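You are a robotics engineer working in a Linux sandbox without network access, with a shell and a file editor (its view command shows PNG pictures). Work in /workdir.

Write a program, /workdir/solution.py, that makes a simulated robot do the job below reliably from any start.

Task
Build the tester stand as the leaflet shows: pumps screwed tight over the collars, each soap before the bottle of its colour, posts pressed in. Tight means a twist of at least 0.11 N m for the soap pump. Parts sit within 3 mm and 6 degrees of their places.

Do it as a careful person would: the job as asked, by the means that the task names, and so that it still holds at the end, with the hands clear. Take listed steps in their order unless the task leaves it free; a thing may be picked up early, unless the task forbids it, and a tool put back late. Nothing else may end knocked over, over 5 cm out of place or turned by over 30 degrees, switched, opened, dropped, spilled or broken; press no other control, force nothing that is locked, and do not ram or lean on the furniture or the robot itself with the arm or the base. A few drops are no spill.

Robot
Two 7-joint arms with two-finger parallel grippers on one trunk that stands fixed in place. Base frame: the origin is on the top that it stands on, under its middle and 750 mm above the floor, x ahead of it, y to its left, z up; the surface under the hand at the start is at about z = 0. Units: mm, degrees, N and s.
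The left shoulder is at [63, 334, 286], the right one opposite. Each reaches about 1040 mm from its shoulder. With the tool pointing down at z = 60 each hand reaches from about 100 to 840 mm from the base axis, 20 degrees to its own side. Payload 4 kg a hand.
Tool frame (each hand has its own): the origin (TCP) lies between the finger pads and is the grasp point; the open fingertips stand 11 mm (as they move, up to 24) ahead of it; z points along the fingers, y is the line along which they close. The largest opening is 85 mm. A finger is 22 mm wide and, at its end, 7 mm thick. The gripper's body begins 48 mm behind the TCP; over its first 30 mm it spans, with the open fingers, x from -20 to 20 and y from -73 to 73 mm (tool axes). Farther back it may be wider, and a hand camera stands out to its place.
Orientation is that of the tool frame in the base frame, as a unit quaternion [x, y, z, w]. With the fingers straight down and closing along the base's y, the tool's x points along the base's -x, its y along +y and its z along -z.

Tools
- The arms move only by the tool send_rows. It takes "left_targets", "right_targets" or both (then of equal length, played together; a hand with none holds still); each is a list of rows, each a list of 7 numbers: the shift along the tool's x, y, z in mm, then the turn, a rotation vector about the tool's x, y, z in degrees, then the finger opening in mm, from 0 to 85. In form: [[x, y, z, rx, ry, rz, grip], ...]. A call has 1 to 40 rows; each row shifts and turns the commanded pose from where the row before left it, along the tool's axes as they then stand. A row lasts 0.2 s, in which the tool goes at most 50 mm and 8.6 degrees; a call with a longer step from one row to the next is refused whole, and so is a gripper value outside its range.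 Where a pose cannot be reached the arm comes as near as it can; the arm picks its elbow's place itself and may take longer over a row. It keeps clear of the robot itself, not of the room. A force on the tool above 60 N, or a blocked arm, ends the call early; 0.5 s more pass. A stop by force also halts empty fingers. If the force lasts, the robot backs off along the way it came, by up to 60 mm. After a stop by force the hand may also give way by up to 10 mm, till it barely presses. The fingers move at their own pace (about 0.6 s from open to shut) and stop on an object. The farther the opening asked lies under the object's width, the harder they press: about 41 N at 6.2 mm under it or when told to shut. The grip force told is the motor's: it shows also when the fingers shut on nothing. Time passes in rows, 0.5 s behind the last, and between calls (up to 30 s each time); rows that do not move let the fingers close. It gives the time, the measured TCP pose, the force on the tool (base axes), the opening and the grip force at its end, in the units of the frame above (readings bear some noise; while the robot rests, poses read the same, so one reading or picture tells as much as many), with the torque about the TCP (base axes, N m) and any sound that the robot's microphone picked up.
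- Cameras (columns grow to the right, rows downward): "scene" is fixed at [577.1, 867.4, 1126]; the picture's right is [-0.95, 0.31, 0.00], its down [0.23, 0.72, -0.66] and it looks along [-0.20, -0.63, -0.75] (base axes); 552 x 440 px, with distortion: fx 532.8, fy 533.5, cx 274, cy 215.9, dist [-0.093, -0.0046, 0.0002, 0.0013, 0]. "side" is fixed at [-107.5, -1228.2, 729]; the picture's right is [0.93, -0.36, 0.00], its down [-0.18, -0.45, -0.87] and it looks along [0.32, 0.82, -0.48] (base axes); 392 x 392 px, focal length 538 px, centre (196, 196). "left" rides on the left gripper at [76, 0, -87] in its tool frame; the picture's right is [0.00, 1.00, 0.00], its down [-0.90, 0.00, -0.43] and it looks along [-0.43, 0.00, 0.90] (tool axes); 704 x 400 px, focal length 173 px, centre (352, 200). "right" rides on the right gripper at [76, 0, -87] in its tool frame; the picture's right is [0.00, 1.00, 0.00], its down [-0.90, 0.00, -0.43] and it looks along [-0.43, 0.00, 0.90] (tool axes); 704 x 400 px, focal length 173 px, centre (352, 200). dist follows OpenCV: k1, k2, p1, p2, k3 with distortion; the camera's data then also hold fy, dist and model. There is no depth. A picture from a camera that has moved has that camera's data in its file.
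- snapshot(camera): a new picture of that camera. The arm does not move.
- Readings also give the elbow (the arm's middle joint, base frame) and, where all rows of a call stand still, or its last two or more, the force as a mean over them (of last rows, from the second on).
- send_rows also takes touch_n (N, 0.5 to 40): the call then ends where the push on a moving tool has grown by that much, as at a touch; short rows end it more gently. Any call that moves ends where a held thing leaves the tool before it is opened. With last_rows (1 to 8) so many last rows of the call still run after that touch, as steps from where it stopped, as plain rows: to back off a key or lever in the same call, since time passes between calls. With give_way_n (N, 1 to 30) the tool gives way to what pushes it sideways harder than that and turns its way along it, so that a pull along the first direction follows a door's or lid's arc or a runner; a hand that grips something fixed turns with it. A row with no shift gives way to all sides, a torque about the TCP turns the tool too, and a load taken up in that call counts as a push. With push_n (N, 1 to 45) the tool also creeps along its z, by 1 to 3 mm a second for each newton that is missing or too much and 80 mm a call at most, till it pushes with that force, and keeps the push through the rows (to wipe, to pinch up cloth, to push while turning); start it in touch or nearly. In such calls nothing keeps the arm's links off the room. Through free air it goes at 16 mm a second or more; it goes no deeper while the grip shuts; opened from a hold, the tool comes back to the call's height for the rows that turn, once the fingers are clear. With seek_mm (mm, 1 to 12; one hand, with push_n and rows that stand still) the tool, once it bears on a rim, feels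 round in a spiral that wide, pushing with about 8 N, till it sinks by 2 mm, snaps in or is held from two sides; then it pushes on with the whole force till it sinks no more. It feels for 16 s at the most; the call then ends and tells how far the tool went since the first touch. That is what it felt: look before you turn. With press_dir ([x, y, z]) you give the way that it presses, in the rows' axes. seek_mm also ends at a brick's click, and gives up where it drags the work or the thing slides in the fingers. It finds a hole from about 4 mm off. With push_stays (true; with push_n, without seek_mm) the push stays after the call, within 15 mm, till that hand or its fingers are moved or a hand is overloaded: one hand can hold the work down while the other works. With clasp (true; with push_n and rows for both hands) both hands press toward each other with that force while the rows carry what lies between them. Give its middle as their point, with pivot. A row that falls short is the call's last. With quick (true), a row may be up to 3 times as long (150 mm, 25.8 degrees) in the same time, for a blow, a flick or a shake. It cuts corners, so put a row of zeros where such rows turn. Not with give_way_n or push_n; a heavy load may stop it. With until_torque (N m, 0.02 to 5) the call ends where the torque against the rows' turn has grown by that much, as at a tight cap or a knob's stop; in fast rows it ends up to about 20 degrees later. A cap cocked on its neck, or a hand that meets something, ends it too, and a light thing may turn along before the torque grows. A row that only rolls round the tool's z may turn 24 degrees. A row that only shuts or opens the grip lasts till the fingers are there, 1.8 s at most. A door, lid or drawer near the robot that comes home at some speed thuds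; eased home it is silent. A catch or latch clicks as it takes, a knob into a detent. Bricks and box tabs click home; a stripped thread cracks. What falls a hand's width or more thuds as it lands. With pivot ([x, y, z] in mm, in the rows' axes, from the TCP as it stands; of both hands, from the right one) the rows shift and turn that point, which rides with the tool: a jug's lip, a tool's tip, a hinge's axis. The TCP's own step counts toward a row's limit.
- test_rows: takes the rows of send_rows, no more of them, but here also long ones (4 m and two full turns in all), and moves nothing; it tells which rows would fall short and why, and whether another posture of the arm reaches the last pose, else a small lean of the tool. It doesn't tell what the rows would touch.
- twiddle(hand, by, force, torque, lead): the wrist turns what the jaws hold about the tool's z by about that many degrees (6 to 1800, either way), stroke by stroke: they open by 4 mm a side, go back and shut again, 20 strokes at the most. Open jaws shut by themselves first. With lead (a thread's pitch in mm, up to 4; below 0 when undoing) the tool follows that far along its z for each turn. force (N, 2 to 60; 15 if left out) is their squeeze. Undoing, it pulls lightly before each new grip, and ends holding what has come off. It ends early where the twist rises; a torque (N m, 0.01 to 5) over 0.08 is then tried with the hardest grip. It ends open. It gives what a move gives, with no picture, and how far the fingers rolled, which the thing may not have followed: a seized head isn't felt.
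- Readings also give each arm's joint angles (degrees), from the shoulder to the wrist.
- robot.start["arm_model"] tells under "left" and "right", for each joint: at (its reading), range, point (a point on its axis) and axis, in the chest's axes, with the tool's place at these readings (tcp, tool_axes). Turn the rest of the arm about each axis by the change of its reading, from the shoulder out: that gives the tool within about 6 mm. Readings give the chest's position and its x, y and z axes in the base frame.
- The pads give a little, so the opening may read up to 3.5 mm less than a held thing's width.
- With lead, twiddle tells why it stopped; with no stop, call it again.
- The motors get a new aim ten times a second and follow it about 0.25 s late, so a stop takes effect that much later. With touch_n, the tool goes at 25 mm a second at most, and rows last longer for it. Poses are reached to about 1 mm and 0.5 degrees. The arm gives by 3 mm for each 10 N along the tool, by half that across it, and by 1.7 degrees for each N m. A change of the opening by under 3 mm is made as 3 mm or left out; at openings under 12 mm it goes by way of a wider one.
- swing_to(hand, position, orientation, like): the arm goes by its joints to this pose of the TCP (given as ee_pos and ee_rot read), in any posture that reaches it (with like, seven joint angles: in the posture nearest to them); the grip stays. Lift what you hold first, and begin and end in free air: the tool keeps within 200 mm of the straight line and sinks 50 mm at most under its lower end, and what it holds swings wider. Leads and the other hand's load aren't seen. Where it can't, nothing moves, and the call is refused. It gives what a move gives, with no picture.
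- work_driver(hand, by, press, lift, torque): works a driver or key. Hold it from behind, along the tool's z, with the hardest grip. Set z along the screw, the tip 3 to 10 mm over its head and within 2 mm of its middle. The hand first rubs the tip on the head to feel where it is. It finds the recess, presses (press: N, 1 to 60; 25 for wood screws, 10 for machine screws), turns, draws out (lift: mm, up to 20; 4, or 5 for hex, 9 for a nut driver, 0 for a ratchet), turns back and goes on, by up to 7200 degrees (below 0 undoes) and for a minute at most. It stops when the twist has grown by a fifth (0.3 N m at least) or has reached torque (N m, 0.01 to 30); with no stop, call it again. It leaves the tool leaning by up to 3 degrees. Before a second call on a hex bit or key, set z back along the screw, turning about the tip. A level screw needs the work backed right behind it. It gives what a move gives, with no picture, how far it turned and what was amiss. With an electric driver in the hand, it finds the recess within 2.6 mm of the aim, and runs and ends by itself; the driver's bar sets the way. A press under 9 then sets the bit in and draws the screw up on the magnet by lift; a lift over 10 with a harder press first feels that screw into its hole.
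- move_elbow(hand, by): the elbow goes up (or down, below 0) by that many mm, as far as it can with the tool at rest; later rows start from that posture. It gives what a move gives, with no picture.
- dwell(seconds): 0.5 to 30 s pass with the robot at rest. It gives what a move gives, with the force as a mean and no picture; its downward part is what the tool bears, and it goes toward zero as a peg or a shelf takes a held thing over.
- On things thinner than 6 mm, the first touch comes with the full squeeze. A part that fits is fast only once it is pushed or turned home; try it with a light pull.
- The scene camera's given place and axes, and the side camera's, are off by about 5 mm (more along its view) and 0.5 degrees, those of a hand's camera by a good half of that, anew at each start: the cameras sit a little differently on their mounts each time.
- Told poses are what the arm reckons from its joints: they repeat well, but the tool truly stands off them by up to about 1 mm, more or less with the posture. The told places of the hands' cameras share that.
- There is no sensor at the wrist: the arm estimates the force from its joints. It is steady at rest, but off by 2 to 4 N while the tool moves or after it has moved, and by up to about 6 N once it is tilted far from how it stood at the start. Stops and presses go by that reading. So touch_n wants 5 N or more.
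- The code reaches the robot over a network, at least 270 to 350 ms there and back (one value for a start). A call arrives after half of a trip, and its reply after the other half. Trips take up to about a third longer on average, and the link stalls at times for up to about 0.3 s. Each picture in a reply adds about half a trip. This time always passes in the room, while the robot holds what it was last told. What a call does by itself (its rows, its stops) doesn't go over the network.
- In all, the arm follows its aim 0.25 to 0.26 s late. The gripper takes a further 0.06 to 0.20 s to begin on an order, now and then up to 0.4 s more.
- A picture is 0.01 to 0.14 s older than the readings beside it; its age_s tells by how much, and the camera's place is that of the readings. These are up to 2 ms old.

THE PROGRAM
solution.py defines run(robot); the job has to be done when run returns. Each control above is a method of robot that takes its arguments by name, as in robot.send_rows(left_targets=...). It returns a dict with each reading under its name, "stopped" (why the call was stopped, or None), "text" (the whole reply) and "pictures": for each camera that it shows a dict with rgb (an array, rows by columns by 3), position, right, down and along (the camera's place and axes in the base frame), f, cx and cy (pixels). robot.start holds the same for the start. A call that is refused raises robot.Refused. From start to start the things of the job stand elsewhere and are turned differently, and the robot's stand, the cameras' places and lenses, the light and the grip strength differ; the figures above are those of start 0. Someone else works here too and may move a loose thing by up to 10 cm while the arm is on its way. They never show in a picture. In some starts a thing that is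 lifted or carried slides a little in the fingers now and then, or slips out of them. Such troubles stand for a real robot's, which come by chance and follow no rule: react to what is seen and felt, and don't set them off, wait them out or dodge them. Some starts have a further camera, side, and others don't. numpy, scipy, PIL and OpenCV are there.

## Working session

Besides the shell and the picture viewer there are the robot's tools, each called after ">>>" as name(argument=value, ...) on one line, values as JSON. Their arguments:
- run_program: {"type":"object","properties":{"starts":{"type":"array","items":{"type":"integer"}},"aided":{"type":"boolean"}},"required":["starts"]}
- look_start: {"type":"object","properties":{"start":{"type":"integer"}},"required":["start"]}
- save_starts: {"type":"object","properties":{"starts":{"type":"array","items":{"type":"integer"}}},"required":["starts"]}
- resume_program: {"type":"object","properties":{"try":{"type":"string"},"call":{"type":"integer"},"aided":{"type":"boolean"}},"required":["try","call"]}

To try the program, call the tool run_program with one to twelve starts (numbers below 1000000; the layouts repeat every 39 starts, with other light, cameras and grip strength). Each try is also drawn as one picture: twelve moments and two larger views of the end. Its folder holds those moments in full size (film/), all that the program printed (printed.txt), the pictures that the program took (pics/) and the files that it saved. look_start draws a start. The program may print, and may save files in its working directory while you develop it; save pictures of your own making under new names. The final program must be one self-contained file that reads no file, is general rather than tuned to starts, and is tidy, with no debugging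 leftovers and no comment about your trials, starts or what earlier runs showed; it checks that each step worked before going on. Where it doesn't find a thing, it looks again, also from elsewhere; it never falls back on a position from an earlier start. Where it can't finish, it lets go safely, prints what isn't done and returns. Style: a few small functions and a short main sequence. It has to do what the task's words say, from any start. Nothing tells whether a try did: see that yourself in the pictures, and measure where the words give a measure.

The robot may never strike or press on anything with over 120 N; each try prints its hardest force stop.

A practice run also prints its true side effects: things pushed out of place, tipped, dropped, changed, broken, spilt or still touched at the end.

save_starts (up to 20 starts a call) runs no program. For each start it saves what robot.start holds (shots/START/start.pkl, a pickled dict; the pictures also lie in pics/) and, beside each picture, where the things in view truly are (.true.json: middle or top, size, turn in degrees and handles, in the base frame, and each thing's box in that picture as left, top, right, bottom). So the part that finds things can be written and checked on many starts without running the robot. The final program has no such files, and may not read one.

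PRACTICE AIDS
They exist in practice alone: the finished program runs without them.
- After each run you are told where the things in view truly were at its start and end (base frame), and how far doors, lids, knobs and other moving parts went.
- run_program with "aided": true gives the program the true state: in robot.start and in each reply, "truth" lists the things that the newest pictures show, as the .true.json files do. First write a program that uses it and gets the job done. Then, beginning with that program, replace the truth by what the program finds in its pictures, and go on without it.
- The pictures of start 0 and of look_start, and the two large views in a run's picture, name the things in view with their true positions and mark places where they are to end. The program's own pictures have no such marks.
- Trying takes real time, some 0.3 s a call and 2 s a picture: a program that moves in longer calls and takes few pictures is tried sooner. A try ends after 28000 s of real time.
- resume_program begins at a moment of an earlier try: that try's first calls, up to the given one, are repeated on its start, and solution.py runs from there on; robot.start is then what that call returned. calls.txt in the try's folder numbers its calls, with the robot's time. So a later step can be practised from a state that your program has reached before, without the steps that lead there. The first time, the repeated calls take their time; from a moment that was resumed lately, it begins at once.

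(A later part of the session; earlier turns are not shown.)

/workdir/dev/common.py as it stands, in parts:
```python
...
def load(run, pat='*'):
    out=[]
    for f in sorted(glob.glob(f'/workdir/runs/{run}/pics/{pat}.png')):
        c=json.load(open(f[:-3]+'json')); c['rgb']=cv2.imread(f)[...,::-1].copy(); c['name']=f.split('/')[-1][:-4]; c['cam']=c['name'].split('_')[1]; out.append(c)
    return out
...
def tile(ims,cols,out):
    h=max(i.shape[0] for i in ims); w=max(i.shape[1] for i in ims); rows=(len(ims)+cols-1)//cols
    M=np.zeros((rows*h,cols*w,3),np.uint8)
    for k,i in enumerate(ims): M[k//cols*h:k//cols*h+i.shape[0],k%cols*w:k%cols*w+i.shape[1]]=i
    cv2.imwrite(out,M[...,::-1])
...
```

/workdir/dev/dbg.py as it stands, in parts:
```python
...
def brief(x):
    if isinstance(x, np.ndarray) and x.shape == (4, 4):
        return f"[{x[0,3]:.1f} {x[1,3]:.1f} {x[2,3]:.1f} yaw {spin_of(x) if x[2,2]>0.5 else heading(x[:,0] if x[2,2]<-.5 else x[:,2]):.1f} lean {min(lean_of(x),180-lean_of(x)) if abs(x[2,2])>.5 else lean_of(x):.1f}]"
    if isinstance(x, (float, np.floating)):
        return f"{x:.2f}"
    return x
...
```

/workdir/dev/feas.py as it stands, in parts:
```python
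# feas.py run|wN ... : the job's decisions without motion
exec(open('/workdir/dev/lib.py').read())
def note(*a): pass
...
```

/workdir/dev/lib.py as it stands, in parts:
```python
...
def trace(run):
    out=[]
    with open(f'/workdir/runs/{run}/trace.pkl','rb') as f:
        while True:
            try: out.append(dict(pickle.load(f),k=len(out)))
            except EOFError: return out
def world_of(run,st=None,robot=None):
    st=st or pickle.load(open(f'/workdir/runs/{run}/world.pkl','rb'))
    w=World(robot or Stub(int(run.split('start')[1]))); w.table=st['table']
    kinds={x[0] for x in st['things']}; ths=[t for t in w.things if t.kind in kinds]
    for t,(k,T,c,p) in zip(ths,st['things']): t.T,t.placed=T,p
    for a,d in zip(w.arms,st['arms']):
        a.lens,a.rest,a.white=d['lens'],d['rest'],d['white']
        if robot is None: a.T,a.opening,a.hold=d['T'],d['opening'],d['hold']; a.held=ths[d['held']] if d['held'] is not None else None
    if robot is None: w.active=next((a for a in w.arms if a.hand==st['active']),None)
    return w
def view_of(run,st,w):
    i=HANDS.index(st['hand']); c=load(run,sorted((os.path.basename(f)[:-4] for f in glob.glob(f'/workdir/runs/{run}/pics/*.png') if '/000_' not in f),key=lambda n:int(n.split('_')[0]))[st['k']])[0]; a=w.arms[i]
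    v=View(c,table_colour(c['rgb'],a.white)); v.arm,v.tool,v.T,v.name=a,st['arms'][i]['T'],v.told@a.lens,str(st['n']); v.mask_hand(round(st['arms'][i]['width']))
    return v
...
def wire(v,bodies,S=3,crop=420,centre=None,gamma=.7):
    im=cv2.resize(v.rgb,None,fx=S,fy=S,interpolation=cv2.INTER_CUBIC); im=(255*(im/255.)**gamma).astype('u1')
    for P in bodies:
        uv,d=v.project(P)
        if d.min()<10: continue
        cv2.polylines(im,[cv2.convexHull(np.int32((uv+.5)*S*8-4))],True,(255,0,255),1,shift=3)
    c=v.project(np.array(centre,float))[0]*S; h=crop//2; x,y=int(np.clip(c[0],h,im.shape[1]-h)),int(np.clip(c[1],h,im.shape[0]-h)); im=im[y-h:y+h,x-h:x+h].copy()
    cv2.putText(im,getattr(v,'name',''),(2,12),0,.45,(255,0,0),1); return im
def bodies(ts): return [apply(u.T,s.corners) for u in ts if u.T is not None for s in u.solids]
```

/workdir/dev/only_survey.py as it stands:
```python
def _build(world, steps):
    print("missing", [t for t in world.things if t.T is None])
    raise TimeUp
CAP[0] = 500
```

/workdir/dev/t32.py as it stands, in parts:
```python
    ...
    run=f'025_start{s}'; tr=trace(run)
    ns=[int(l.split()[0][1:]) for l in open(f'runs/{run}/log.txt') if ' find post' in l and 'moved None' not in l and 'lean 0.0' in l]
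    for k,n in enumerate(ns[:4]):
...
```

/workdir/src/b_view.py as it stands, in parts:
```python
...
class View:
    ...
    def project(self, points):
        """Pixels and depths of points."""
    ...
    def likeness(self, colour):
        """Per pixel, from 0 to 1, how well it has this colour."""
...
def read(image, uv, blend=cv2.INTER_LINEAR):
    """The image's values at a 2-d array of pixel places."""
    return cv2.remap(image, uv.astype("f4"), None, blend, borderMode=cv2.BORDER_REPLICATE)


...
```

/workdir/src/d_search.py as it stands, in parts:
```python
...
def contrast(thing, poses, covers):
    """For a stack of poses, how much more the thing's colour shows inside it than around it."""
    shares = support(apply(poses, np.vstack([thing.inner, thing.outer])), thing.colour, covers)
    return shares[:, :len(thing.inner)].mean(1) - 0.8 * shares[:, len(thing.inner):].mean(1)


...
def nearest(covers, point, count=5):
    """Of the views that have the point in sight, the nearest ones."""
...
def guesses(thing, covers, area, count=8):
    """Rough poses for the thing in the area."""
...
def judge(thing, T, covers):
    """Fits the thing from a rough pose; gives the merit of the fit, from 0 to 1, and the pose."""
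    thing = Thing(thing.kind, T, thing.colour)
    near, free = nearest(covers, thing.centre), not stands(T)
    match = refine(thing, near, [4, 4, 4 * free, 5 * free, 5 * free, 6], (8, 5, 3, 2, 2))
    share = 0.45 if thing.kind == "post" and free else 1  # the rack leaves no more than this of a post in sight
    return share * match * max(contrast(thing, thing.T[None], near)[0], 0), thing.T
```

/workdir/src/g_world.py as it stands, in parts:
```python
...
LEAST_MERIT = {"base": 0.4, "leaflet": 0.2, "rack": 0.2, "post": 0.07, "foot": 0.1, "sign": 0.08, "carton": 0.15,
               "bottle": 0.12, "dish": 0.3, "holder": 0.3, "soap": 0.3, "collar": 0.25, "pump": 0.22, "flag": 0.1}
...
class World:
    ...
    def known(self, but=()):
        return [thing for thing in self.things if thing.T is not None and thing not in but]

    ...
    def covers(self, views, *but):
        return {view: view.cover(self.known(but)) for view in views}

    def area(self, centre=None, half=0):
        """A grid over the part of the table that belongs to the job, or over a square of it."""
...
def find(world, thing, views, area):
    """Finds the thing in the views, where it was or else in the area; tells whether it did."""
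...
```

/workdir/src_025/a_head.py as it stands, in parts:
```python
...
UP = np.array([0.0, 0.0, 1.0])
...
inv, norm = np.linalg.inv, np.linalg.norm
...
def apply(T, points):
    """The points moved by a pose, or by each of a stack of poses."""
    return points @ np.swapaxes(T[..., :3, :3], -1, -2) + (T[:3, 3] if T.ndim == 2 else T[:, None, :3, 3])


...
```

>>> run_program(starts=[0,1,2,3,4,5,9,10,11,12,19,21], aided=true)

```text
start 0: the program ran to its end; ended at 89 s after 28 calls; force stops 0; side effects: none; picture: runs/026_start0/film.png
truly, at the start (base frame, mm): tester stand base middle [328.0, -116.0, 18.0], turned 84.0 degrees; ginger tester bottle middle [191.0, 422.0, 46.0], turned 128.0 degrees; tester collar middle [256.0, 334.0, 5.0], turned -77.0 degrees; soap dish middle [154.0, -68.0, 9.0], turned -102.0 degrees; round ginger soap middle [284.0, -424.0, 11.0], turned 176.0 degrees; lotus tester bottle middle [326.0, 163.0, 46.0], turned -105.0 degrees; tester collar middle [149.0, 81.0, 5.0], turned 65.0 degrees; soap dish middle [336.0, -519.0, 9.0], turned -158.0 degrees; round lotus soap middle [536.0, -341.0, 11.0], turned -17.0 degrees; seaweed tester bottle middle [180.0, 147.0, 46.0], turned 87.0 degrees; tester collar middle [60.0, 194.0, 5.0], turned 10.0 degrees; soap dish middle [233.0, -349.0, 9.0], turned -27.0 degrees; round seaweed soap middle [223.0, -513.0, 11.0], turned -66.0 degrees; scent strip holder middle [421.0, -459.0, 37.0], turned 32.0 degrees; hand care sign middle [465.0, -370.0, 36.0], turned -90.0 degrees; soap pump middle [232.0, 266.0, 12.0], turned -37.0 degrees
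truly, at the end (base frame, mm): tester stand base middle [328.0, -116.0, 18.0], turned 84.0 degrees; ginger tester bottle middle [191.0, 422.0, 46.0], turned 128.0 degrees; tester collar middle [256.0, 334.0, 5.0], turned -77.0 degrees; soap dish middle [154.0, -68.0, 9.0], turned -102.0 degrees; round ginger soap middle [284.0, -424.0, 11.0], turned 176.0 degrees; lotus tester bottle middle [326.0, 163.0, 46.0], turned -105.0 degrees; tester collar middle [149.0, 81.0, 5.0], turned 65.0 degrees; soap dish middle [336.0, -519.0, 9.0], turned -158.0 degrees; round lotus soap middle [536.0, -341.0, 11.0], turned -17.0 degrees; seaweed tester bottle middle [180.0, 147.0, 46.0], turned 87.0 degrees; tester collar middle [60.0, 194.0, 5.0], turned 10.0 degrees; soap dish middle [233.0, -349.0, 9.0], turned -27.0 degrees; round seaweed soap middle [223.0, -513.0, 11.0], turned -66.0 degrees; scent strip holder middle [421.0, -459.0, 37.0], turned 32.0 degrees; hand care sign middle [465.0, -370.0, 36.0], turned -90.0 degrees; soap pump middle [232.0, 266.0, 12.0], turned -37.0 degrees
missing []
time up
{'t': 88.5, 'n': 28, 'pics': 10} 27

start 1: the program ran to its end; ended at 89 s after 28 calls; force stops 0; side effects: none; picture: runs/026_start1/film.png
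truly, at the start (base frame, mm): tester stand base middle [350.0, 0.0, 18.0], turned -90.0 degrees; ginger tester bottle middle [557.0, 480.0, 46.0], turned -53.0 degrees; tester collar middle [285.0, 304.0, 5.0], turned 107.0 degrees; soap dish middle [129.0, 69.0, 9.0], turned -65.0 degrees; round ginger soap middle [385.0, -338.0, 11.0], turned -109.0 degrees; lotus tester bottle middle [130.0, 160.0, 46.0], turned 17.0 degrees; tester collar middle [203.0, 154.0, 5.0], turned 106.0 degrees; soap dish middle [312.0, -393.0, 9.0], turned 11.0 degrees; round lotus soap middle [194.0, -365.0, 11.0], turned 32.0 degrees; seaweed tester bottle middle [231.0, 467.0, 46.0], turned 52.0 degrees; tester collar middle [300.0, 370.0, 5.0], turned 126.0 degrees; soap dish middle [109.0, -470.0, 9.0], turned -136.0 degrees; round seaweed soap middle [632.0, -253.0, 11.0], turned -99.0 degrees; scent strip holder middle [238.0, -209.0, 37.0], turned 22.0 degrees; hand care sign middle [465.0, -320.0, 36.0], turned -90.0 degrees; soap pump middle [295.0, 536.0, 17.0], turned 167.0 degrees
truly, at the end (base frame, mm): tester stand base middle [350.0, 0.0, 18.0], turned -90.0 degrees; ginger tester bottle middle [557.0, 480.0, 46.0], turned -53.0 degrees; tester collar middle [285.0, 304.0, 5.0], turned 107.0 degrees; soap dish middle [129.0, 69.0, 9.0], turned -65.0 degrees; round ginger soap middle [385.0, -338.0, 11.0], turned -109.0 degrees; lotus tester bottle middle [130.0, 160.0, 46.0], turned 17.0 degrees; tester collar middle [203.0, 154.0, 5.0], turned 106.0 degrees; soap dish middle [312.0, -393.0, 9.0], turned 11.0 degrees; round lotus soap middle [194.0, -365.0, 11.0], turned 32.0 degrees; seaweed tester bottle middle [231.0, 467.0, 46.0], turned 52.0 degrees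; tester collar middle [300.0, 370.0, 5.0], turned 126.0 degrees; soap dish middle [109.0, -470.0, 9.0], turned -136.0 degrees; round seaweed soap middle [632.0, -253.0, 11.0], turned -99.0 degrees; scent strip holder middle [238.0, -209.0, 37.0], turned 22.0 degrees; hand care sign middle [465.0, -320.0, 36.0], turned -90.0 degrees; soap pump middle [295.0, 536.0, 17.0], turned 167.0 degrees
missing []
time up
{'t': 88.8, 'n': 28, 'pics': 10} 27

start 2: the program ran to its end; ended at 81 s after 28 calls; force stops 0; side effects: none; picture: runs/026_start2/film.png
truly, at the start (base frame, mm): tester stand base middle [339.0, -377.0, 18.0], turned 171.0 degrees; ginger tester bottle middle [253.0, -176.0, 46.0], turned 154.0 degrees; tester collar middle [406.0, 83.0, 5.0], turned -3.0 degrees; soap dish middle [218.0, -601.0, 9.0], turned -152.0 degrees; round ginger soap middle [79.0, -676.0, 11.0], turned 85.0 degrees; lotus tester bottle middle [145.0, -149.0, 46.0], turned 118.0 degrees; tester collar middle [593.0, -60.0, 5.0], turned -104.0 degrees; soap dish middle [93.0, -557.0, 9.0], turned -126.0 degrees; round lotus soap middle [606.0, -668.0, 11.0], turned 63.0 degrees; seaweed tester bottle middle [386.0, -117.0, 46.0], turned -4.0 degrees; tester collar middle [302.0, -73.0, 5.0], turned -129.0 degrees; soap dish middle [389.0, -696.0, 9.0], turned -125.0 degrees; round seaweed soap middle [300.0, -725.0, 11.0], turned 122.0 degrees; scent strip holder middle [304.0, -845.0, 37.0], turned -122.0 degrees; hand care sign middle [470.0, -646.0, 36.0], turned -85.0 degrees; soap pump middle [363.0, 105.0, 12.0], turned -32.0 degrees
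truly, at the end (base frame, mm): tester stand base middle [339.0, -377.0, 18.0], turned 171.0 degrees; ginger tester bottle middle [253.0, -176.0, 46.0], turned 154.0 degrees; tester collar middle [406.0, 83.0, 5.0], turned -3.0 degrees; soap dish middle [218.0, -601.0, 9.0], turned -152.0 degrees; round ginger soap middle [79.0, -676.0, 11.0], turned 85.0 degrees; lotus tester bottle middle [145.0, -149.0, 46.0], turned 118.0 degrees; tester collar middle [593.0, -60.0, 5.0], turned -104.0 degrees; soap dish middle [93.0, -557.0, 9.0], turned -126.0 degrees; round lotus soap middle [606.0, -668.0, 11.0], turned 63.0 degrees; seaweed tester bottle middle [386.0, -117.0, 46.0], turned -4.0 degrees; tester collar middle [302.0, -73.0, 5.0], turned -129.0 degrees; soap dish middle [389.0, -696.0, 9.0], turned -125.0 degrees; round seaweed soap middle [300.0, -725.0, 11.0], turned 122.0 degrees; scent strip holder middle [304.0, -845.0, 37.0], turned -122.0 degrees; hand care sign middle [470.0, -646.0, 36.0], turned -85.0 degrees; soap pump middle [363.0, 105.0, 12.0], turned -32.0 degrees
missing []
time up
{'t': 80.7, 'n': 28, 'pics': 10} 25

start 3: the program ran to its end; ended at 83 s after 28 calls; force stops 0; side effects: none; picture: runs/026_start3/film.png
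truly, at the start (base frame, mm): tester stand base middle [397.0, -350.0, 18.0], turned -93.0 degrees; ginger tester bottle middle [153.0, 4.0, 46.0], turned -84.0 degrees; tester collar middle [121.0, -124.0, 5.0], turned -9.0 degrees; soap dish middle [223.0, -310.0, 9.0], turned 141.0 degrees; round ginger soap middle [402.0, -723.0, 11.0], turned 172.0 degrees; lotus tester bottle middle [649.0, -106.0, 46.0], turned 75.0 degrees; tester collar middle [217.0, 92.0, 5.0], turned -14.0 degrees; soap dish middle [169.0, -738.0, 9.0], turned 94.0 degrees; round lotus soap middle [128.0, -608.0, 11.0], turned 137.0 degrees; seaweed tester bottle middle [375.0, -116.0, 46.0], turned 16.0 degrees; tester collar middle [271.0, -118.0, 5.0], turned 104.0 degrees; soap dish middle [387.0, -618.0, 9.0], turned 169.0 degrees; round seaweed soap middle [170.0, -427.0, 11.0], turned 122.0 degrees; scent strip holder middle [279.0, -581.0, 37.0], turned -173.0 degrees; hand care sign middle [504.0, -663.0, 36.0], turned -90.0 degrees; soap pump middle [556.0, 154.0, 12.0], turned 2.0 degrees
truly, at the end (base frame, mm): tester stand base middle [397.0, -350.0, 18.0], turned -93.0 degrees; ginger tester bottle middle [153.0, 4.0, 46.0], turned -84.0 degrees; tester collar middle [121.0, -124.0, 5.0], turned -9.0 degrees; soap dish middle [223.0, -310.0, 9.0], turned 141.0 degrees; round ginger soap middle [402.0, -723.0, 11.0], turned 172.0 degrees; lotus tester bottle middle [649.0, -106.0, 46.0], turned 75.0 degrees; tester collar middle [217.0, 92.0, 5.0], turned -14.0 degrees; soap dish middle [169.0, -738.0, 9.0], turned 94.0 degrees; round lotus soap middle [128.0, -608.0, 11.0], turned 137.0 degrees; seaweed tester bottle middle [375.0, -116.0, 46.0], turned 16.0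 degrees; tester collar middle [271.0, -118.0, 5.0], turned 104.0 degrees; soap dish middle [387.0, -618.0, 9.0], turned 169.0 degrees; round seaweed soap middle [170.0, -427.0, 11.0], turned 122.0 degrees; scent strip holder middle [279.0, -581.0, 37.0], turned -173.0 degrees; hand care sign middle [504.0, -663.0, 36.0], turned -90.0 degrees; soap pump middle [556.0, 154.0, 12.0], turned 2.0 degrees
missing []
time up
{'t': 82.2, 'n': 28, 'pics': 10} 24

start 4: the program ran to its end; ended at 88 s after 28 calls; force stops 0; side effects: none; picture: runs/026_start4/film.png
truly, at the start (base frame, mm): tester stand base middle [335.0, 87.0, 18.0], turned -133.0 degrees; ginger tester bottle middle [600.0, 359.0, 46.0], turned 29.0 degrees; tester collar middle [631.0, 443.0, 5.0], turned 13.0 degrees; soap dish middle [-2.0, 206.0, 9.0], turned -55.0 degrees; round ginger soap middle [69.0, 138.0, 11.0], turned -20.0 degrees; lotus tester bottle middle [239.0, 389.0, 46.0], turned 166.0 degrees; tester collar middle [205.0, 306.0, 5.0], turned 77.0 degrees; soap dish middle [-69.0, -198.0, 9.0], turned 12.0 degrees; round lotus soap middle [178.0, -246.0, 11.0], turned 39.0 degrees; seaweed tester bottle middle [447.0, 319.0, 46.0], turned -71.0 degrees; tester collar middle [371.0, 346.0, 5.0], turned -113.0 degrees; soap dish middle [-101.0, 55.0, 9.0], turned -120.0 degrees; round seaweed soap middle [149.0, 193.0, 11.0], turned -93.0 degrees; scent strip holder middle [111.0, -19.0, 37.0], turned -38.0 degrees; hand care sign middle [142.0, -138.0, 36.0], turned -156.0 degrees; soap pump middle [604.0, 161.0, 10.0], turned -67.0 degrees
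truly, at the end (base frame, mm): tester stand base middle [335.0, 87.0, 18.0], turned -133.0 degrees; ginger tester bottle middle [600.0, 359.0, 46.0], turned 29.0 degrees; tester collar middle [631.0, 443.0, 5.0], turned 13.0 degrees; soap dish middle [-2.0, 206.0, 9.0], turned -55.0 degrees; round ginger soap middle [69.0, 138.0, 11.0], turned -20.0 degrees; lotus tester bottle middle [239.0, 389.0, 46.0], turned 166.0 degrees; tester collar middle [205.0, 306.0, 5.0], turned 77.0 degrees; soap dish middle [-69.0, -198.0, 9.0], turned 12.0 degrees; round lotus soap middle [178.0, -246.0, 11.0], turned 39.0 degrees; seaweed tester bottle middle [447.0, 319.0, 46.0], turned -71.0 degrees; tester collar middle [371.0, 346.0, 5.0], turned -113.0 degrees; soap dish middle [-101.0, 55.0, 9.0], turned -120.0 degrees; round seaweed soap middle [149.0, 193.0, 11.0], turned -93.0 degrees; scent strip holder middle [111.0, -19.0, 37.0], turned -38.0 degrees; hand care sign middle [142.0, -138.0, 36.0], turned -156.0 degrees; soap pump middle [604.0, 161.0, 10.0], turned -67.0 degrees
missing [leaflet]
time up
{'t': 87.4, 'n': 28, 'pics': 10} 35

start 5: the program ran to its end; ended at 86 s after 28 calls; force stops 0; side effects: none; picture: runs/026_start5/film.png
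truly, at the start (base frame, mm): tester stand base middle [350.0, -100.0, 18.0], turned -90.0 degrees; ginger tester bottle middle [151.0, 64.0, 46.0], turned 168.0 degrees; tester collar middle [354.0, 109.0, 5.0], turned 130.0 degrees; soap dish middle [145.0, -242.0, 9.0], turned -70.0 degrees; round ginger soap middle [372.0, -356.0, 11.0], turned -107.0 degrees; lotus tester bottle middle [307.0, 249.0, 46.0], turned -5.0 degrees; tester collar middle [373.0, 313.0, 5.0], turned -117.0 degrees; soap dish middle [293.0, -500.0, 9.0], turned -121.0 degrees; round lotus soap middle [243.0, -332.0, 11.0], turned 114.0 degrees; seaweed tester bottle middle [534.0, 263.0, 46.0], turned 164.0 degrees; tester collar middle [132.0, 148.0, 5.0], turned 60.0 degrees; soap dish middle [209.0, -504.0, 9.0], turned 180.0 degrees; round seaweed soap middle [610.0, -403.0, 11.0], turned 120.0 degrees; scent strip holder middle [181.0, -77.0, 37.0], turned 0.0 degrees; hand care sign middle [465.0, -420.0, 36.0], turned -90.0 degrees; soap pump middle [575.0, 138.0, 10.0], turned 32.0 degrees
truly, at the end (base frame, mm): tester stand base middle [350.0, -100.0, 18.0], turned -90.0 degrees; ginger tester bottle middle [151.0, 64.0, 46.0], turned 168.0 degrees; tester collar middle [354.0, 109.0, 5.0], turned 130.0 degrees; soap dish middle [145.0, -242.0, 9.0], turned -70.0 degrees; round ginger soap middle [372.0, -356.0, 11.0], turned -107.0 degrees; lotus tester bottle middle [307.0, 249.0, 46.0], turned -5.0 degrees; tester collar middle [373.0, 313.0, 5.0], turned -117.0 degrees; soap dish middle [293.0, -500.0, 9.0], turned -121.0 degrees; round lotus soap middle [243.0, -332.0, 11.0], turned 114.0 degrees; seaweed tester bottle middle [534.0, 263.0, 46.0], turned 164.0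 degrees; tester collar middle [132.0, 148.0, 5.0], turned 60.0 degrees; soap dish middle [209.0, -504.0, 9.0], turned 180.0 degrees; round seaweed soap middle [610.0, -403.0, 11.0], turned 120.0 degrees; scent strip holder middle [181.0, -77.0, 37.0], turned 0.0 degrees; hand care sign middle [465.0, -420.0, 36.0], turned -90.0 degrees; soap pump middle [575.0, 138.0, 10.0], turned 32.0 degrees
missing []
time up
{'t': 85.8, 'n': 28, 'pics': 10} 26

start 9: the program ran to its end; ended at 85 s after 28 calls; force stops 0; side effects: none; picture: runs/026_start9/film.png
truly, at the start (base frame, mm): tester stand base middle [237.0, 45.0, 18.0], turned 132.0 degrees; ginger tester bottle middle [490.0, 80.0, 46.0], turned -48.0 degrees; tester collar middle [350.0, 282.0, 5.0], turned 107.0 degrees; soap dish middle [212.0, -349.0, 9.0], turned 164.0 degrees; round ginger soap middle [387.0, -185.0, 11.0], turned -102.0 degrees; lotus tester bottle middle [682.0, 367.0, 46.0], turned 132.0 degrees; tester collar middle [307.0, 362.0, 5.0], turned 6.0 degrees; soap dish middle [274.0, -239.0, 9.0], turned -111.0 degrees; round lotus soap middle [474.0, -60.0, 11.0], turned -103.0 degrees; seaweed tester bottle middle [240.0, 420.0, 46.0], turned -84.0 degrees; tester collar middle [244.0, 306.0, 5.0], turned 91.0 degrees; soap dish middle [328.0, -447.0, 9.0], turned 161.0 degrees; round seaweed soap middle [459.0, -306.0, 11.0], turned 26.0 degrees; scent strip holder middle [362.0, -322.0, 37.0], turned -68.0 degrees; hand care sign middle [533.0, -291.0, 36.0], turned -83.0 degrees; soap pump middle [222.0, 461.0, 12.0], turned -120.0 degrees
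truly, at the end (base frame, mm): tester stand base middle [237.0, 45.0, 18.0], turned 132.0 degrees; ginger tester bottle middle [490.0, 80.0, 46.0], turned -48.0 degrees; tester collar middle [350.0, 282.0, 5.0], turned 107.0 degrees; soap dish middle [212.0, -349.0, 9.0], turned 164.0 degrees; round ginger soap middle [387.0, -185.0, 11.0], turned -102.0 degrees; lotus tester bottle middle [682.0, 367.0, 46.0], turned 132.0 degrees; tester collar middle [307.0, 362.0, 5.0], turned 6.0 degrees; soap dish middle [274.0, -239.0, 9.0], turned -111.0 degrees; round lotus soap middle [474.0, -60.0, 11.0], turned -103.0 degrees; seaweed tester bottle middle [240.0, 420.0, 46.0], turned -84.0 degrees; tester collar middle [244.0, 306.0, 5.0], turned 91.0 degrees; soap dish middle [328.0, -447.0, 9.0], turned 161.0 degrees; round seaweed soap middle [459.0, -306.0, 11.0], turned 26.0 degrees; scent strip holder middle [362.0, -322.0, 37.0], turned -68.0 degrees; hand care sign middle [533.0, -291.0, 36.0], turned -83.0 degrees; soap pump middle [222.0, 461.0, 12.0], turned -120.0 degrees
missing []
time up
{'t': 84.0, 'n': 28, 'pics': 10} 23

start 10: the program ran to its end; ended at 182 s after 59 calls; force stops 0; side effects: none; picture: runs/026_start10/film.png
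truly, at the start (base frame, mm): tester stand base middle [429.0, 79.0, 18.0], turned -90.0 degrees; ginger tester bottle middle [695.0, 553.0, 46.0], turned 135.0 degrees; tester collar middle [215.0, 332.0, 5.0], turned -105.0 degrees; soap dish middle [149.0, -167.0, 9.0], turned -48.0 degrees; round ginger soap middle [369.0, -254.0, 11.0], turned -176.0 degrees; lotus tester bottle middle [183.0, 413.0, 46.0], turned -142.0 degrees; tester collar middle [225.0, 146.0, 5.0], turned -148.0 degrees; soap dish middle [174.0, -25.0, 9.0], turned -98.0 degrees; round lotus soap middle [245.0, -166.0, 11.0], turned -27.0 degrees; seaweed tester bottle middle [182.0, 230.0, 46.0], turned 83.0 degrees; tester collar middle [387.0, 342.0, 5.0], turned 163.0 degrees; soap dish middle [374.0, -334.0, 9.0], turned -4.0 degrees; round seaweed soap middle [404.0, -178.0, 11.0], turned -73.0 degrees; scent strip holder middle [586.0, -158.0, 37.0], turned -96.0 degrees; hand care sign middle [481.0, -221.0, 36.0], turned -88.0 degrees; soap pump middle [192.0, 334.0, 13.0], turned 74.0 degrees
truly, at the end (base frame, mm): tester stand base middle [429.0, 79.0, 18.0], turned -90.0 degrees; ginger tester bottle middle [695.0, 553.0, 46.0], turned 135.0 degrees; tester collar middle [215.0, 332.0, 5.0], turned -105.0 degrees; soap dish middle [149.0, -167.0, 9.0], turned -48.0 degrees; round ginger soap middle [369.0, -254.0, 11.0], turned -176.0 degrees; lotus tester bottle middle [183.0, 413.0, 46.0], turned -142.0 degrees; tester collar middle [225.0, 146.0, 5.0], turned -148.0 degrees; soap dish middle [174.0, -25.0, 9.0], turned -98.0 degrees; round lotus soap middle [245.0, -166.0, 11.0], turned -27.0 degrees; seaweed tester bottle middle [182.0, 230.0, 46.0], turned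 83.0 degrees; tester collar middle [387.0, 342.0, 5.0], turned 163.0 degrees; soap dish middle [374.0, -334.0, 9.0], turned -4.0 degrees; round seaweed soap middle [404.0, -178.0, 11.0], turned -73.0 degrees; scent strip holder middle [586.0, -158.0, 37.0], turned -96.0 degrees; hand care sign middle [481.0, -221.0, 36.0], turned -88.0 degrees; soap pump middle [192.0, 334.0, 13.0], turned 74.0 degrees
missing []
time up
{'t': 181.6, 'n': 59, 'pics': 25} 35

start 11: the program ran to its end; ended at 88 s after 28 calls; force stops 0; side effects: none; picture: runs/026_start11/film.png
truly, at the start (base frame, mm): tester stand base middle [378.0, 48.0, 18.0], turned -89.0 degrees; ginger tester bottle middle [311.0, 453.0, 46.0], turned -171.0 degrees; tester collar middle [381.0, 426.0, 5.0], turned 145.0 degrees; soap dish middle [419.0, -279.0, 9.0], turned -124.0 degrees; round ginger soap middle [358.0, -423.0, 11.0], turned -115.0 degrees; lotus tester bottle middle [272.0, 336.0, 46.0], turned -74.0 degrees; tester collar middle [108.0, 201.0, 5.0], turned 175.0 degrees; soap dish middle [304.0, -263.0, 9.0], turned 179.0 degrees; round lotus soap middle [440.0, -171.0, 11.0], turned 115.0 degrees; seaweed tester bottle middle [187.0, 164.0, 46.0], turned 127.0 degrees; tester collar middle [387.0, 283.0, 5.0], turned -143.0 degrees; soap dish middle [193.0, -294.0, 9.0], turned -52.0 degrees; round seaweed soap middle [145.0, -53.0, 11.0], turned -45.0 degrees; scent strip holder middle [506.0, -427.0, 37.0], turned -8.0 degrees; hand care sign middle [505.0, -257.0, 36.0], turned -91.0 degrees; soap pump middle [255.0, 244.0, 12.0], turned -66.0 degrees
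truly, at the end (base frame, mm): tester stand base middle [378.0, 48.0, 18.0], turned -89.0 degrees; ginger tester bottle middle [311.0, 453.0, 46.0], turned -171.0 degrees; tester collar middle [381.0, 426.0, 5.0], turned 145.0 degrees; soap dish middle [419.0, -279.0, 9.0], turned -124.0 degrees; round ginger soap middle [358.0, -423.0, 11.0], turned -115.0 degrees; lotus tester bottle middle [272.0, 336.0, 46.0], turned -74.0 degrees; tester collar middle [108.0, 201.0, 5.0], turned 175.0 degrees; soap dish middle [304.0, -263.0, 9.0], turned 179.0 degrees; round lotus soap middle [440.0, -171.0, 11.0], turned 115.0 degrees; seaweed tester bottle middle [187.0, 164.0, 46.0], turned 127.0 degrees; tester collar middle [387.0, 283.0, 5.0], turned -143.0 degrees; soap dish middle [193.0, -294.0, 9.0], turned -52.0 degrees; round seaweed soap middle [145.0, -53.0, 11.0], turned -45.0 degrees; scent strip holder middle [506.0, -427.0, 37.0], turned -8.0 degrees; hand care sign middle [505.0, -257.0, 36.0], turned -91.0 degrees; soap pump middle [255.0, 244.0, 12.0], turned -66.0 degrees
missing []
time up
{'t': 87.5, 'n': 28, 'pics': 10} 23

start 12: the program ran to its end; ended at 89 s after 28 calls; force stops 0; side effects: none; picture: runs/026_start12/film.png
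truly, at the start (base frame, mm): tester stand base middle [250.0, -31.0, 18.0], turned 76.0 degrees; ginger tester bottle middle [594.0, 488.0, 46.0], turned 18.0 degrees; tester collar middle [236.0, 206.0, 5.0], turned -4.0 degrees; soap dish middle [203.0, -434.0, 9.0], turned 87.0 degrees; round ginger soap middle [449.0, -344.0, 11.0], turned 20.0 degrees; lotus tester bottle middle [429.0, 150.0, 46.0], turned -90.0 degrees; tester collar middle [324.0, 371.0, 5.0], turned -162.0 degrees; soap dish middle [293.0, -315.0, 9.0], turned -120.0 degrees; round lotus soap middle [387.0, -453.0, 11.0], turned -90.0 degrees; seaweed tester bottle middle [408.0, 218.0, 46.0], turned 81.0 degrees; tester collar middle [620.0, 342.0, 5.0], turned 154.0 degrees; soap dish middle [315.0, -509.0, 9.0], turned 102.0 degrees; round seaweed soap middle [403.0, -249.0, 11.0], turned 93.0 degrees; scent strip holder middle [426.0, -152.0, 37.0], turned -11.0 degrees; hand care sign middle [515.0, -320.0, 36.0], turned -90.0 degrees; soap pump middle [462.0, 320.0, 12.0], turned -17.0 degrees
truly, at the end (base frame, mm): tester stand base middle [250.0, -31.0, 18.0], turned 76.0 degrees; ginger tester bottle middle [594.0, 488.0, 46.0], turned 18.0 degrees; tester collar middle [236.0, 206.0, 5.0], turned -4.0 degrees; soap dish middle [203.0, -434.0, 9.0], turned 87.0 degrees; round ginger soap middle [449.0, -344.0, 11.0], turned 20.0 degrees; lotus tester bottle middle [429.0, 150.0, 46.0], turned -90.0 degrees; tester collar middle [324.0, 371.0, 5.0], turned -162.0 degrees; soap dish middle [293.0, -315.0, 9.0], turned -120.0 degrees; round lotus soap middle [387.0, -453.0, 11.0], turned -90.0 degrees; seaweed tester bottle middle [408.0, 218.0, 46.0], turned 81.0 degrees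; tester collar middle [620.0, 342.0, 5.0], turned 154.0 degrees; soap dish middle [315.0, -509.0, 9.0], turned 102.0 degrees; round seaweed soap middle [403.0, -249.0, 11.0], turned 93.0 degrees; scent strip holder middle [426.0, -152.0, 37.0], turned -11.0 degrees; hand care sign middle [515.0, -320.0, 36.0], turned -90.0 degrees; soap pump middle [462.0, 320.0, 12.0], turned -17.0 degrees
missing []
time up
{'t': 88.3, 'n': 28, 'pics': 10} 27

start 19: the program ran to its end; ended at 87 s after 28 calls; force stops 0; side effects: none; picture: runs/026_start19/film.png
truly, at the start (base frame, mm): tester stand base middle [408.0, -2.0, 18.0], turned -89.0 degrees; ginger tester bottle middle [379.0, 200.0, 46.0], turned -99.0 degrees; tester collar middle [227.0, 183.0, 5.0], turned 76.0 degrees; soap dish middle [233.0, -114.0, 9.0], turned -47.0 degrees; round ginger soap middle [349.0, -333.0, 11.0], turned 68.0 degrees; lotus tester bottle middle [256.0, 382.0, 46.0], turned 118.0 degrees; tester collar middle [220.0, 53.0, 5.0], turned 173.0 degrees; soap dish middle [370.0, -449.0, 9.0], turned -10.0 degrees; round lotus soap middle [196.0, -12.0, 11.0], turned -134.0 degrees; seaweed tester bottle middle [158.0, 234.0, 46.0], turned -108.0 degrees; tester collar middle [422.0, 310.0, 5.0], turned 41.0 degrees; soap dish middle [280.0, -434.0, 9.0], turned -126.0 degrees; round seaweed soap middle [234.0, -239.0, 11.0], turned 14.0 degrees; scent strip holder middle [409.0, -234.0, 37.0], turned 176.0 degrees; hand care sign middle [493.0, -355.0, 36.0], turned -73.0 degrees; soap pump middle [634.0, 283.0, 12.0], turned -63.0 degrees
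truly, at the end (base frame, mm): tester stand base middle [408.0, -2.0, 18.0], turned -89.0 degrees; ginger tester bottle middle [379.0, 200.0, 46.0], turned -99.0 degrees; tester collar middle [227.0, 183.0, 5.0], turned 76.0 degrees; soap dish middle [233.0, -114.0, 9.0], turned -47.0 degrees; round ginger soap middle [349.0, -333.0, 11.0], turned 68.0 degrees; lotus tester bottle middle [256.0, 382.0, 46.0], turned 118.0 degrees; tester collar middle [220.0, 53.0, 5.0], turned 173.0 degrees; soap dish middle [370.0, -449.0, 9.0], turned -10.0 degrees; round lotus soap middle [196.0, -12.0, 11.0], turned -134.0 degrees; seaweed tester bottle middle [158.0, 234.0, 46.0], turned -108.0 degrees; tester collar middle [422.0, 310.0, 5.0], turned 41.0 degrees; soap dish middle [280.0, -434.0, 9.0], turned -126.0 degrees; round seaweed soap middle [234.0, -239.0, 11.0], turned 14.0 degrees; scent strip holder middle [409.0, -234.0, 37.0], turned 176.0 degrees; hand care sign middle [493.0, -355.0, 36.0], turned -73.0 degrees; soap pump middle [634.0, 283.0, 12.0], turned -63.0 degrees
missing []
time up
{'t': 86.2, 'n': 28, 'pics': 10} 26

start 21: the program ran to its end; ended at 85 s after 28 calls; force stops 0; side effects: none; picture: runs/026_start21/film.png
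truly, at the start (base frame, mm): tester stand base middle [410.0, -19.0, 18.0], turned -94.0 degrees; ginger tester bottle middle [241.0, 138.0, 46.0], turned 1.0 degrees; tester collar middle [685.0, 296.0, 5.0], turned -31.0 degrees; soap dish middle [232.0, -203.0, 9.0], turned 26.0 degrees; round ginger soap middle [308.0, -366.0, 11.0], turned 177.0 degrees; lotus tester bottle middle [661.0, 408.0, 46.0], turned 165.0 degrees; tester collar middle [334.0, 194.0, 5.0], turned 127.0 degrees; soap dish middle [340.0, -504.0, 9.0], turned 179.0 degrees; round lotus soap middle [167.0, -93.0, 11.0], turned -3.0 degrees; seaweed tester bottle middle [203.0, 6.0, 46.0], turned -117.0 degrees; tester collar middle [398.0, 207.0, 5.0], turned 173.0 degrees; soap dish middle [400.0, -320.0, 9.0], turned -99.0 degrees; round seaweed soap middle [327.0, -230.0, 11.0], turned -132.0 degrees; scent strip holder middle [601.0, -325.0, 37.0], turned 82.0 degrees; hand care sign middle [511.0, -351.0, 36.0], turned -110.0 degrees; soap pump middle [261.0, 420.0, 12.0], turned -157.0 degrees
truly, at the end (base frame, mm): tester stand base middle [410.0, -19.0, 18.0], turned -94.0 degrees; ginger tester bottle middle [241.0, 138.0, 46.0], turned 1.0 degrees; tester collar middle [685.0, 296.0, 5.0], turned -31.0 degrees; soap dish middle [232.0, -203.0, 9.0], turned 26.0 degrees; round ginger soap middle [308.0, -366.0, 11.0], turned 177.0 degrees; lotus tester bottle middle [661.0, 408.0, 46.0], turned 165.0 degrees; tester collar middle [334.0, 194.0, 5.0], turned 127.0 degrees; soap dish middle [340.0, -504.0, 9.0], turned 179.0 degrees; round lotus soap middle [167.0, -93.0, 11.0], turned -3.0 degrees; seaweed tester bottle middle [203.0, 6.0, 46.0], turned -117.0 degrees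; tester collar middle [398.0, 207.0, 5.0], turned 173.0 degrees; soap dish middle [400.0, -320.0, 9.0], turned -99.0 degrees; round seaweed soap middle [327.0, -230.0, 11.0], turned -132.0 degrees; scent strip holder middle [601.0, -325.0, 37.0], turned 82.0 degrees; hand care sign middle [511.0, -351.0, 36.0], turned -110.0 degrees; soap pump middle [261.0, 420.0, 12.0], turned -157.0 degrees
missing []
time up
{'t': 84.5, 'n': 28, 'pics': 10} 28
```

```bash
cd /workdir
cat > dev/chk.py <<'E'
# chk.py runs... : survey result against the truth, and the weakest merits
exec(open('/workdir/dev/lib.py').read())
N={"base":"stand base","dish":"dish","bottle":"bottle","collar":"collar","soap":"round","holder":"holder","sign":"sign"}
for run in sys.argv[1:]:
    run=run.replace('s','_start'); w=world_of(run); now={}
    for st in trace(run):
        if st['n']>pickle.load(open(f'/workdir/runs/{run}/world.pkl','rb'))['n']: break
        for t in st['truth'] or []: now[(t['name'],round(t['centre'][0]/9),round(t['centre'][1]/9))]=t
    worst=(0,'')
    for t in w.known():
        if t.kind in N:
            d=min(norm(apply(t.T,t.middle*UP)-u['centre']) for u in now.values() if N[t.kind] in u['name']); worst=max(worst,(round(d,1),t.kind))
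    L=[l.split() for l in open(f'/workdir/runs/{run}/log.txt') if ' find ' in l and 'moved None' in l]
    weak=[]
    for l in L:
        i=next(i for i in range(4,8) if l[i][0].isdigit()); k=l[i-1]; m=float(l[i])
        if m<1.5*LEAST_MERIT[k] and k not in('carton','flag'): weak.append(f'{k} {m}')
    print(run,worst,weak,[f'{t.T[0,3]:.0f},{t.T[1,3]:.0f},{t.T[2,3]:.0f}' for t in w.known() if t.kind=='pump'])
E
python3 dev/chk.py 026s{0,1,2,3,4,5,9,10,11,12,19,21}; (python3 dev/feas.py 026s{0,1,2,3,4,5} > /tmp/f1 2>&1 & python3 dev/feas.py 026s{9,10,11,12,19,21} > /tmp/f2 2>&1; wait; cat /tmp/f1 /tmp/f2)
```

```text
026_start0 (np.float64(28.5), 'holder') [] ['513,207,14', '507,320,17', '219,256,16']
026_start1 (np.float64(28.5), 'holder') ['base 0.49'] ['207,196,14', '290,522,15', '268,341,21']
026_start2 (np.float64(28.5), 'holder') [] ['553,153,16', '357,29,15', '357,90,16']
026_start3 (np.float64(28.5), 'holder') ['base 0.59', 'dish 0.42'] ['358,8,16', '222,-61,17', '552,139,16']
026_start4 (np.float64(28.5), 'holder') ['leaflet 0.03', 'dish 0.39', 'pump 0.26'] ['555,449,14', '506,504,17', '151,-525,47']
026_start5 (np.float64(28.5), 'holder') [] ['242,314,15', '584,124,19', '205,242,14']
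026_start9 (np.float64(28.5), 'holder') [] ['557,616,15', '210,473,14', '260,385,15']
026_start10 (np.float64(28.5), 'holder') ['base 0.59', 'collar 0.04', 'collar 0.0', 'collar 0.35'] ['208,333,19', '354,471,17', '270,514,17']
026_start11 (np.float64(28.6), 'holder') [] ['241,234,15', '375,514,17', '566,418,19']
026_start12 (np.float64(28.6), 'holder') ['base 0.6'] ['412,346,16', '624,314,16', '454,306,17']
026_start19 (np.float64(28.6), 'holder') ['base 0.6'] ['618,281,15', '282,243,16', '314,289,15']
026_start21 (np.float64(28.5), 'holder') ['base 0.55', 'pump 0.1'] ['531,497,16', '251,433,16', '308,294,18']
026s0 cpu 91 left 1 pump@219,256 4.9r w29 h9 lean21 roll0 put70 | pump@507,320 5.0l w29 h9 lean8 roll0 put70 | pump@513,207 6.4l w29 h13 lean19 roll12 put15 relay | pump@-15,-180 6.2l w29 h13 lean15 roll0 put15 relay | pump@-15,-180 6.2l w29 h13 lean15 roll0 put15 relay | pump@-15,-180 6.2l w29 h13 lean15 roll0 put15 relay | pump@-15,-180 6.2l w29 h13 lean15 roll0 put15 relay | pump@-15,-180 6.2l w29 h13 lean15 roll0 put15 relay | pump@-15,-180 6.2l w29 h13 lean15 roll0 put15 relay | pump@-15,-180 6.2l w29 h13 lean15 roll0 put15 relay | pump@-15,-180 6.2l w29 h13 lean15 roll0 put15 relay
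026s1 cpu 43 left 0 pump@207,196 4.8r w29 h9 lean20 roll0 put70 | pump@290,522 10.5l w17 h8 lean1 roll1 put0 relay
026s2 cpu 34 left 0 pump@357,29 5.0r w29 h9 lean20 roll0 put70
026s3 cpu 52 left 0 pump@222,-61 5.2l w29 h11 lean1 roll0 put0 relay | pump@552,139 6.6l w29 h14 lean31 roll0 put30 relay
pump at [38, 19]: no hand gets at the pump
026s4 cpu 44 left 11 
026s5 cpu 50 left 0 pump@205,242 5.0r w29 h11 lean6 roll0 put0 relay | pump@584,124 9.8l w5 h-35 lean18 roll12 put0 relay
026s9 cpu 46 left 0 pump@210,473 6.6l w29 h6 lean47 roll0 put45 | pump@557,616 5.3l w29 h11 lean1 roll0 put0 relay
026s10 cpu 45 left 0 pump@208,333 5.4r w29 h9 lean13 roll0 put20 relay
026s11 cpu 44 left 0 pump@566,418 4.6l w29 h9 lean9 roll0 put70 | pump@375,514 6.2l w29 h11 lean2 roll0 put0 relay
026s12 cpu 57 left 0 pump@624,314 7.6l w29 h11 lean1 roll0 put0 relay | pump@412,346 5.5l w29 h13 lean15 roll0 put15 relay | pump@454,306 9.5r w17 h8 lean36 roll1 put0 relay
026s19 cpu 49 left 0 pump@314,289 4.9r w29 h9 lean20 roll0 put70 | pump@618,281 6.5l w29 h13 lean19 roll12 put15 relay
026s21 cpu 48 left 0 pump@251,433 5.6l w29 h7 lean34 roll0 put55 | pump@531,497 5.7l w29 h9 lean22 roll0 put70
```

```bash
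cd /workdir; sed -i "s/d=min(norm(apply(t.T,t.middle\*UP)-u\['centre'\])/d=min(norm((apply(t.T,t.middle*UP)-u['centre'])[:2])/; s/(round(d,1),t.kind)/(round(float(d),1),t.kind)/" dev/chk.py; cat dev/spot.py; python3 dev/spot.py 026s4:604,161 026s4:151,-525; grep -E "find (leaflet|pump|rack)" runs/026_start4/log.txt | cut -c1-120
```

```text
# spot.py run:x,y ... : survey views nearest to the spot, with the model
exec(open('/workdir/dev/lib.py').read())
ims=[]
for item in sys.argv[1:]:
    run,xy=item.split(':'); run=run.replace('s','_start'); c=np.r_[list(map(float,xy.split(','))),15]
    w=world_of(run); tr=trace(run)[:10]
    sts=sorted(tr,key=lambda s:norm(apply(s['arms'][HANDS.index(s['hand'])]['T'],CAMERA)[:2]-c[:2]))[:2]
    for st in sts:
        v=view_of(run,st,w); v.name=run+':'+v.name
        ims.append(wire(v,bodies([t for t in w.known() if t.kind in('pump','carton','rack','flag')]),S=3.5,crop=440,centre=c,gamma=.7))
tile(ims,4,'/workdir/view/a.png')
#28 t87 c21 find leaflet 0.69  [493.2 -68.1 0.0 yaw -45.0 lean 0.0] moved None 7
#28 t87 c21 find leaflet 0.03  [1070.4 568.9 0.0 yaw -45.3 lean 0.0] moved None 7
#28 t87 c21 find rack 0.49  [613.8 253.1 0.0 yaw 45.0 lean 0.0] moved None 1
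#28 t87 c30 find pump 0.53  [555.3 449.5 14.1 yaw 60.0 lean 90.5] moved None 8
#28 t87 c32 find pump 0.51  [506.2 504.1 17.0 yaw -169.9 lean 79.3] moved None 8
#28 t87 c34 find pump 0.26  [150.9 -525.2 46.7 yaw -51.1 lean 42.9] moved None 8
```

View /workdir/view/a.png

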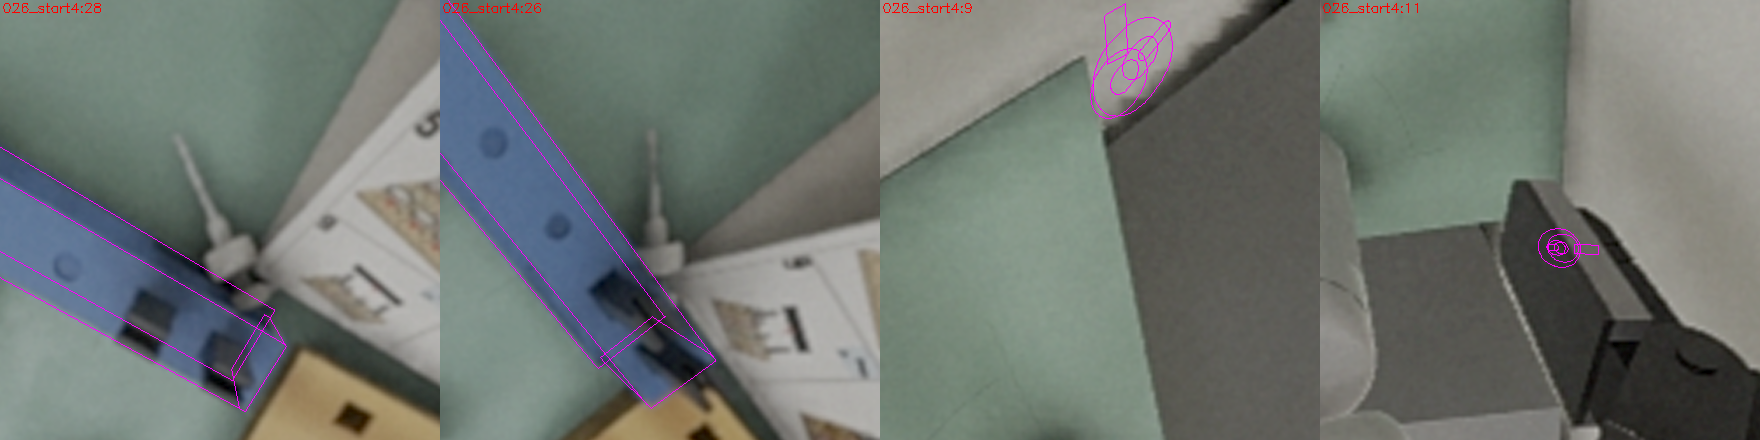

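```bash
cd /workdir; cat > dev/t33.py <<'E'
exec(open('/workdir/dev/lib.py').read())
run='026_start4'; w=world_of(run); tr=trace(run)[:10]; vs=[view_of(run,s,w) for s in tr]
p=[t for t in w.things if t.kind=='pump'][2]; print(apply(inv(w.table),p.centre), apply(inv(w.table),np.array([604,161,0.]))); p.T=None
cov=w.covers(vs,p); c=np.array([604,161,14.])
G=guesses(p,cov,w.area(c,60)); fits=[judge(p,T,cov) for T in G]
for m,T in fits: print(round(m,2),brief(T),contrast(p,T[None],nearest(cov,c))*100)
p.T=max(fits,key=lambda f:f[0])[1]; ims=[]
for v in list(nearest(cov,c))[:3]:
    ims.append(wire(v,bodies([p]),S=4,crop=320,centre=c))
    rgb=v.rgb; v.rgb=np.dstack([v.likeness('white')*255,np.clip(v.colour[...,2]+1.5,0,2)*127,(cov[v]>30)*120]).astype('u1'); ims.append(wire(v,[],S=4,crop=320,centre=c,gamma=1)); v.rgb=rgb
    uv=v.project(apply(p.T,np.array([[[0,0,8.],[0,0,-10],[0,0,-40],[20,0,-40]]])))[0]; print(read(v.colour,uv)[0]*100+[14,5,0])
tile(ims,6,'/workdir/view/a.png')
E
python3 dev/t33.py
```

```text
[-9.3  1.1 36.5] [-181.7  816.7    0. ]
0.18 [581.4 156.4 21.4 yaw 115.3 lean 18.0] [52.9]
0.05 [597.3 160.4 85.9 yaw 22.2 lean 4.9] [41.6]
0.33 [589.1 161.5 15.6 yaw -168.6 lean 81.0] [41.4]
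[[ -4.1   1.4 -14.2]
 [ -2.    2.1 -21.8]
 [  2.    2.3 -22.9]
 [  4.6   2.7 -31.7]]
[[ -4.1   2.5 -46.9]
 [ -4.    3.9 -55.8]
 [  5.6   5.6 -68.2]
 [ 19.3  11.  -65. ]]
[[ -6.8  -0.4 -61.4]
 [ -7.    2.3 -58.6]
 [  0.8   2.4 -11.4]
 [ 17.5   8.6 -12.8]]
```

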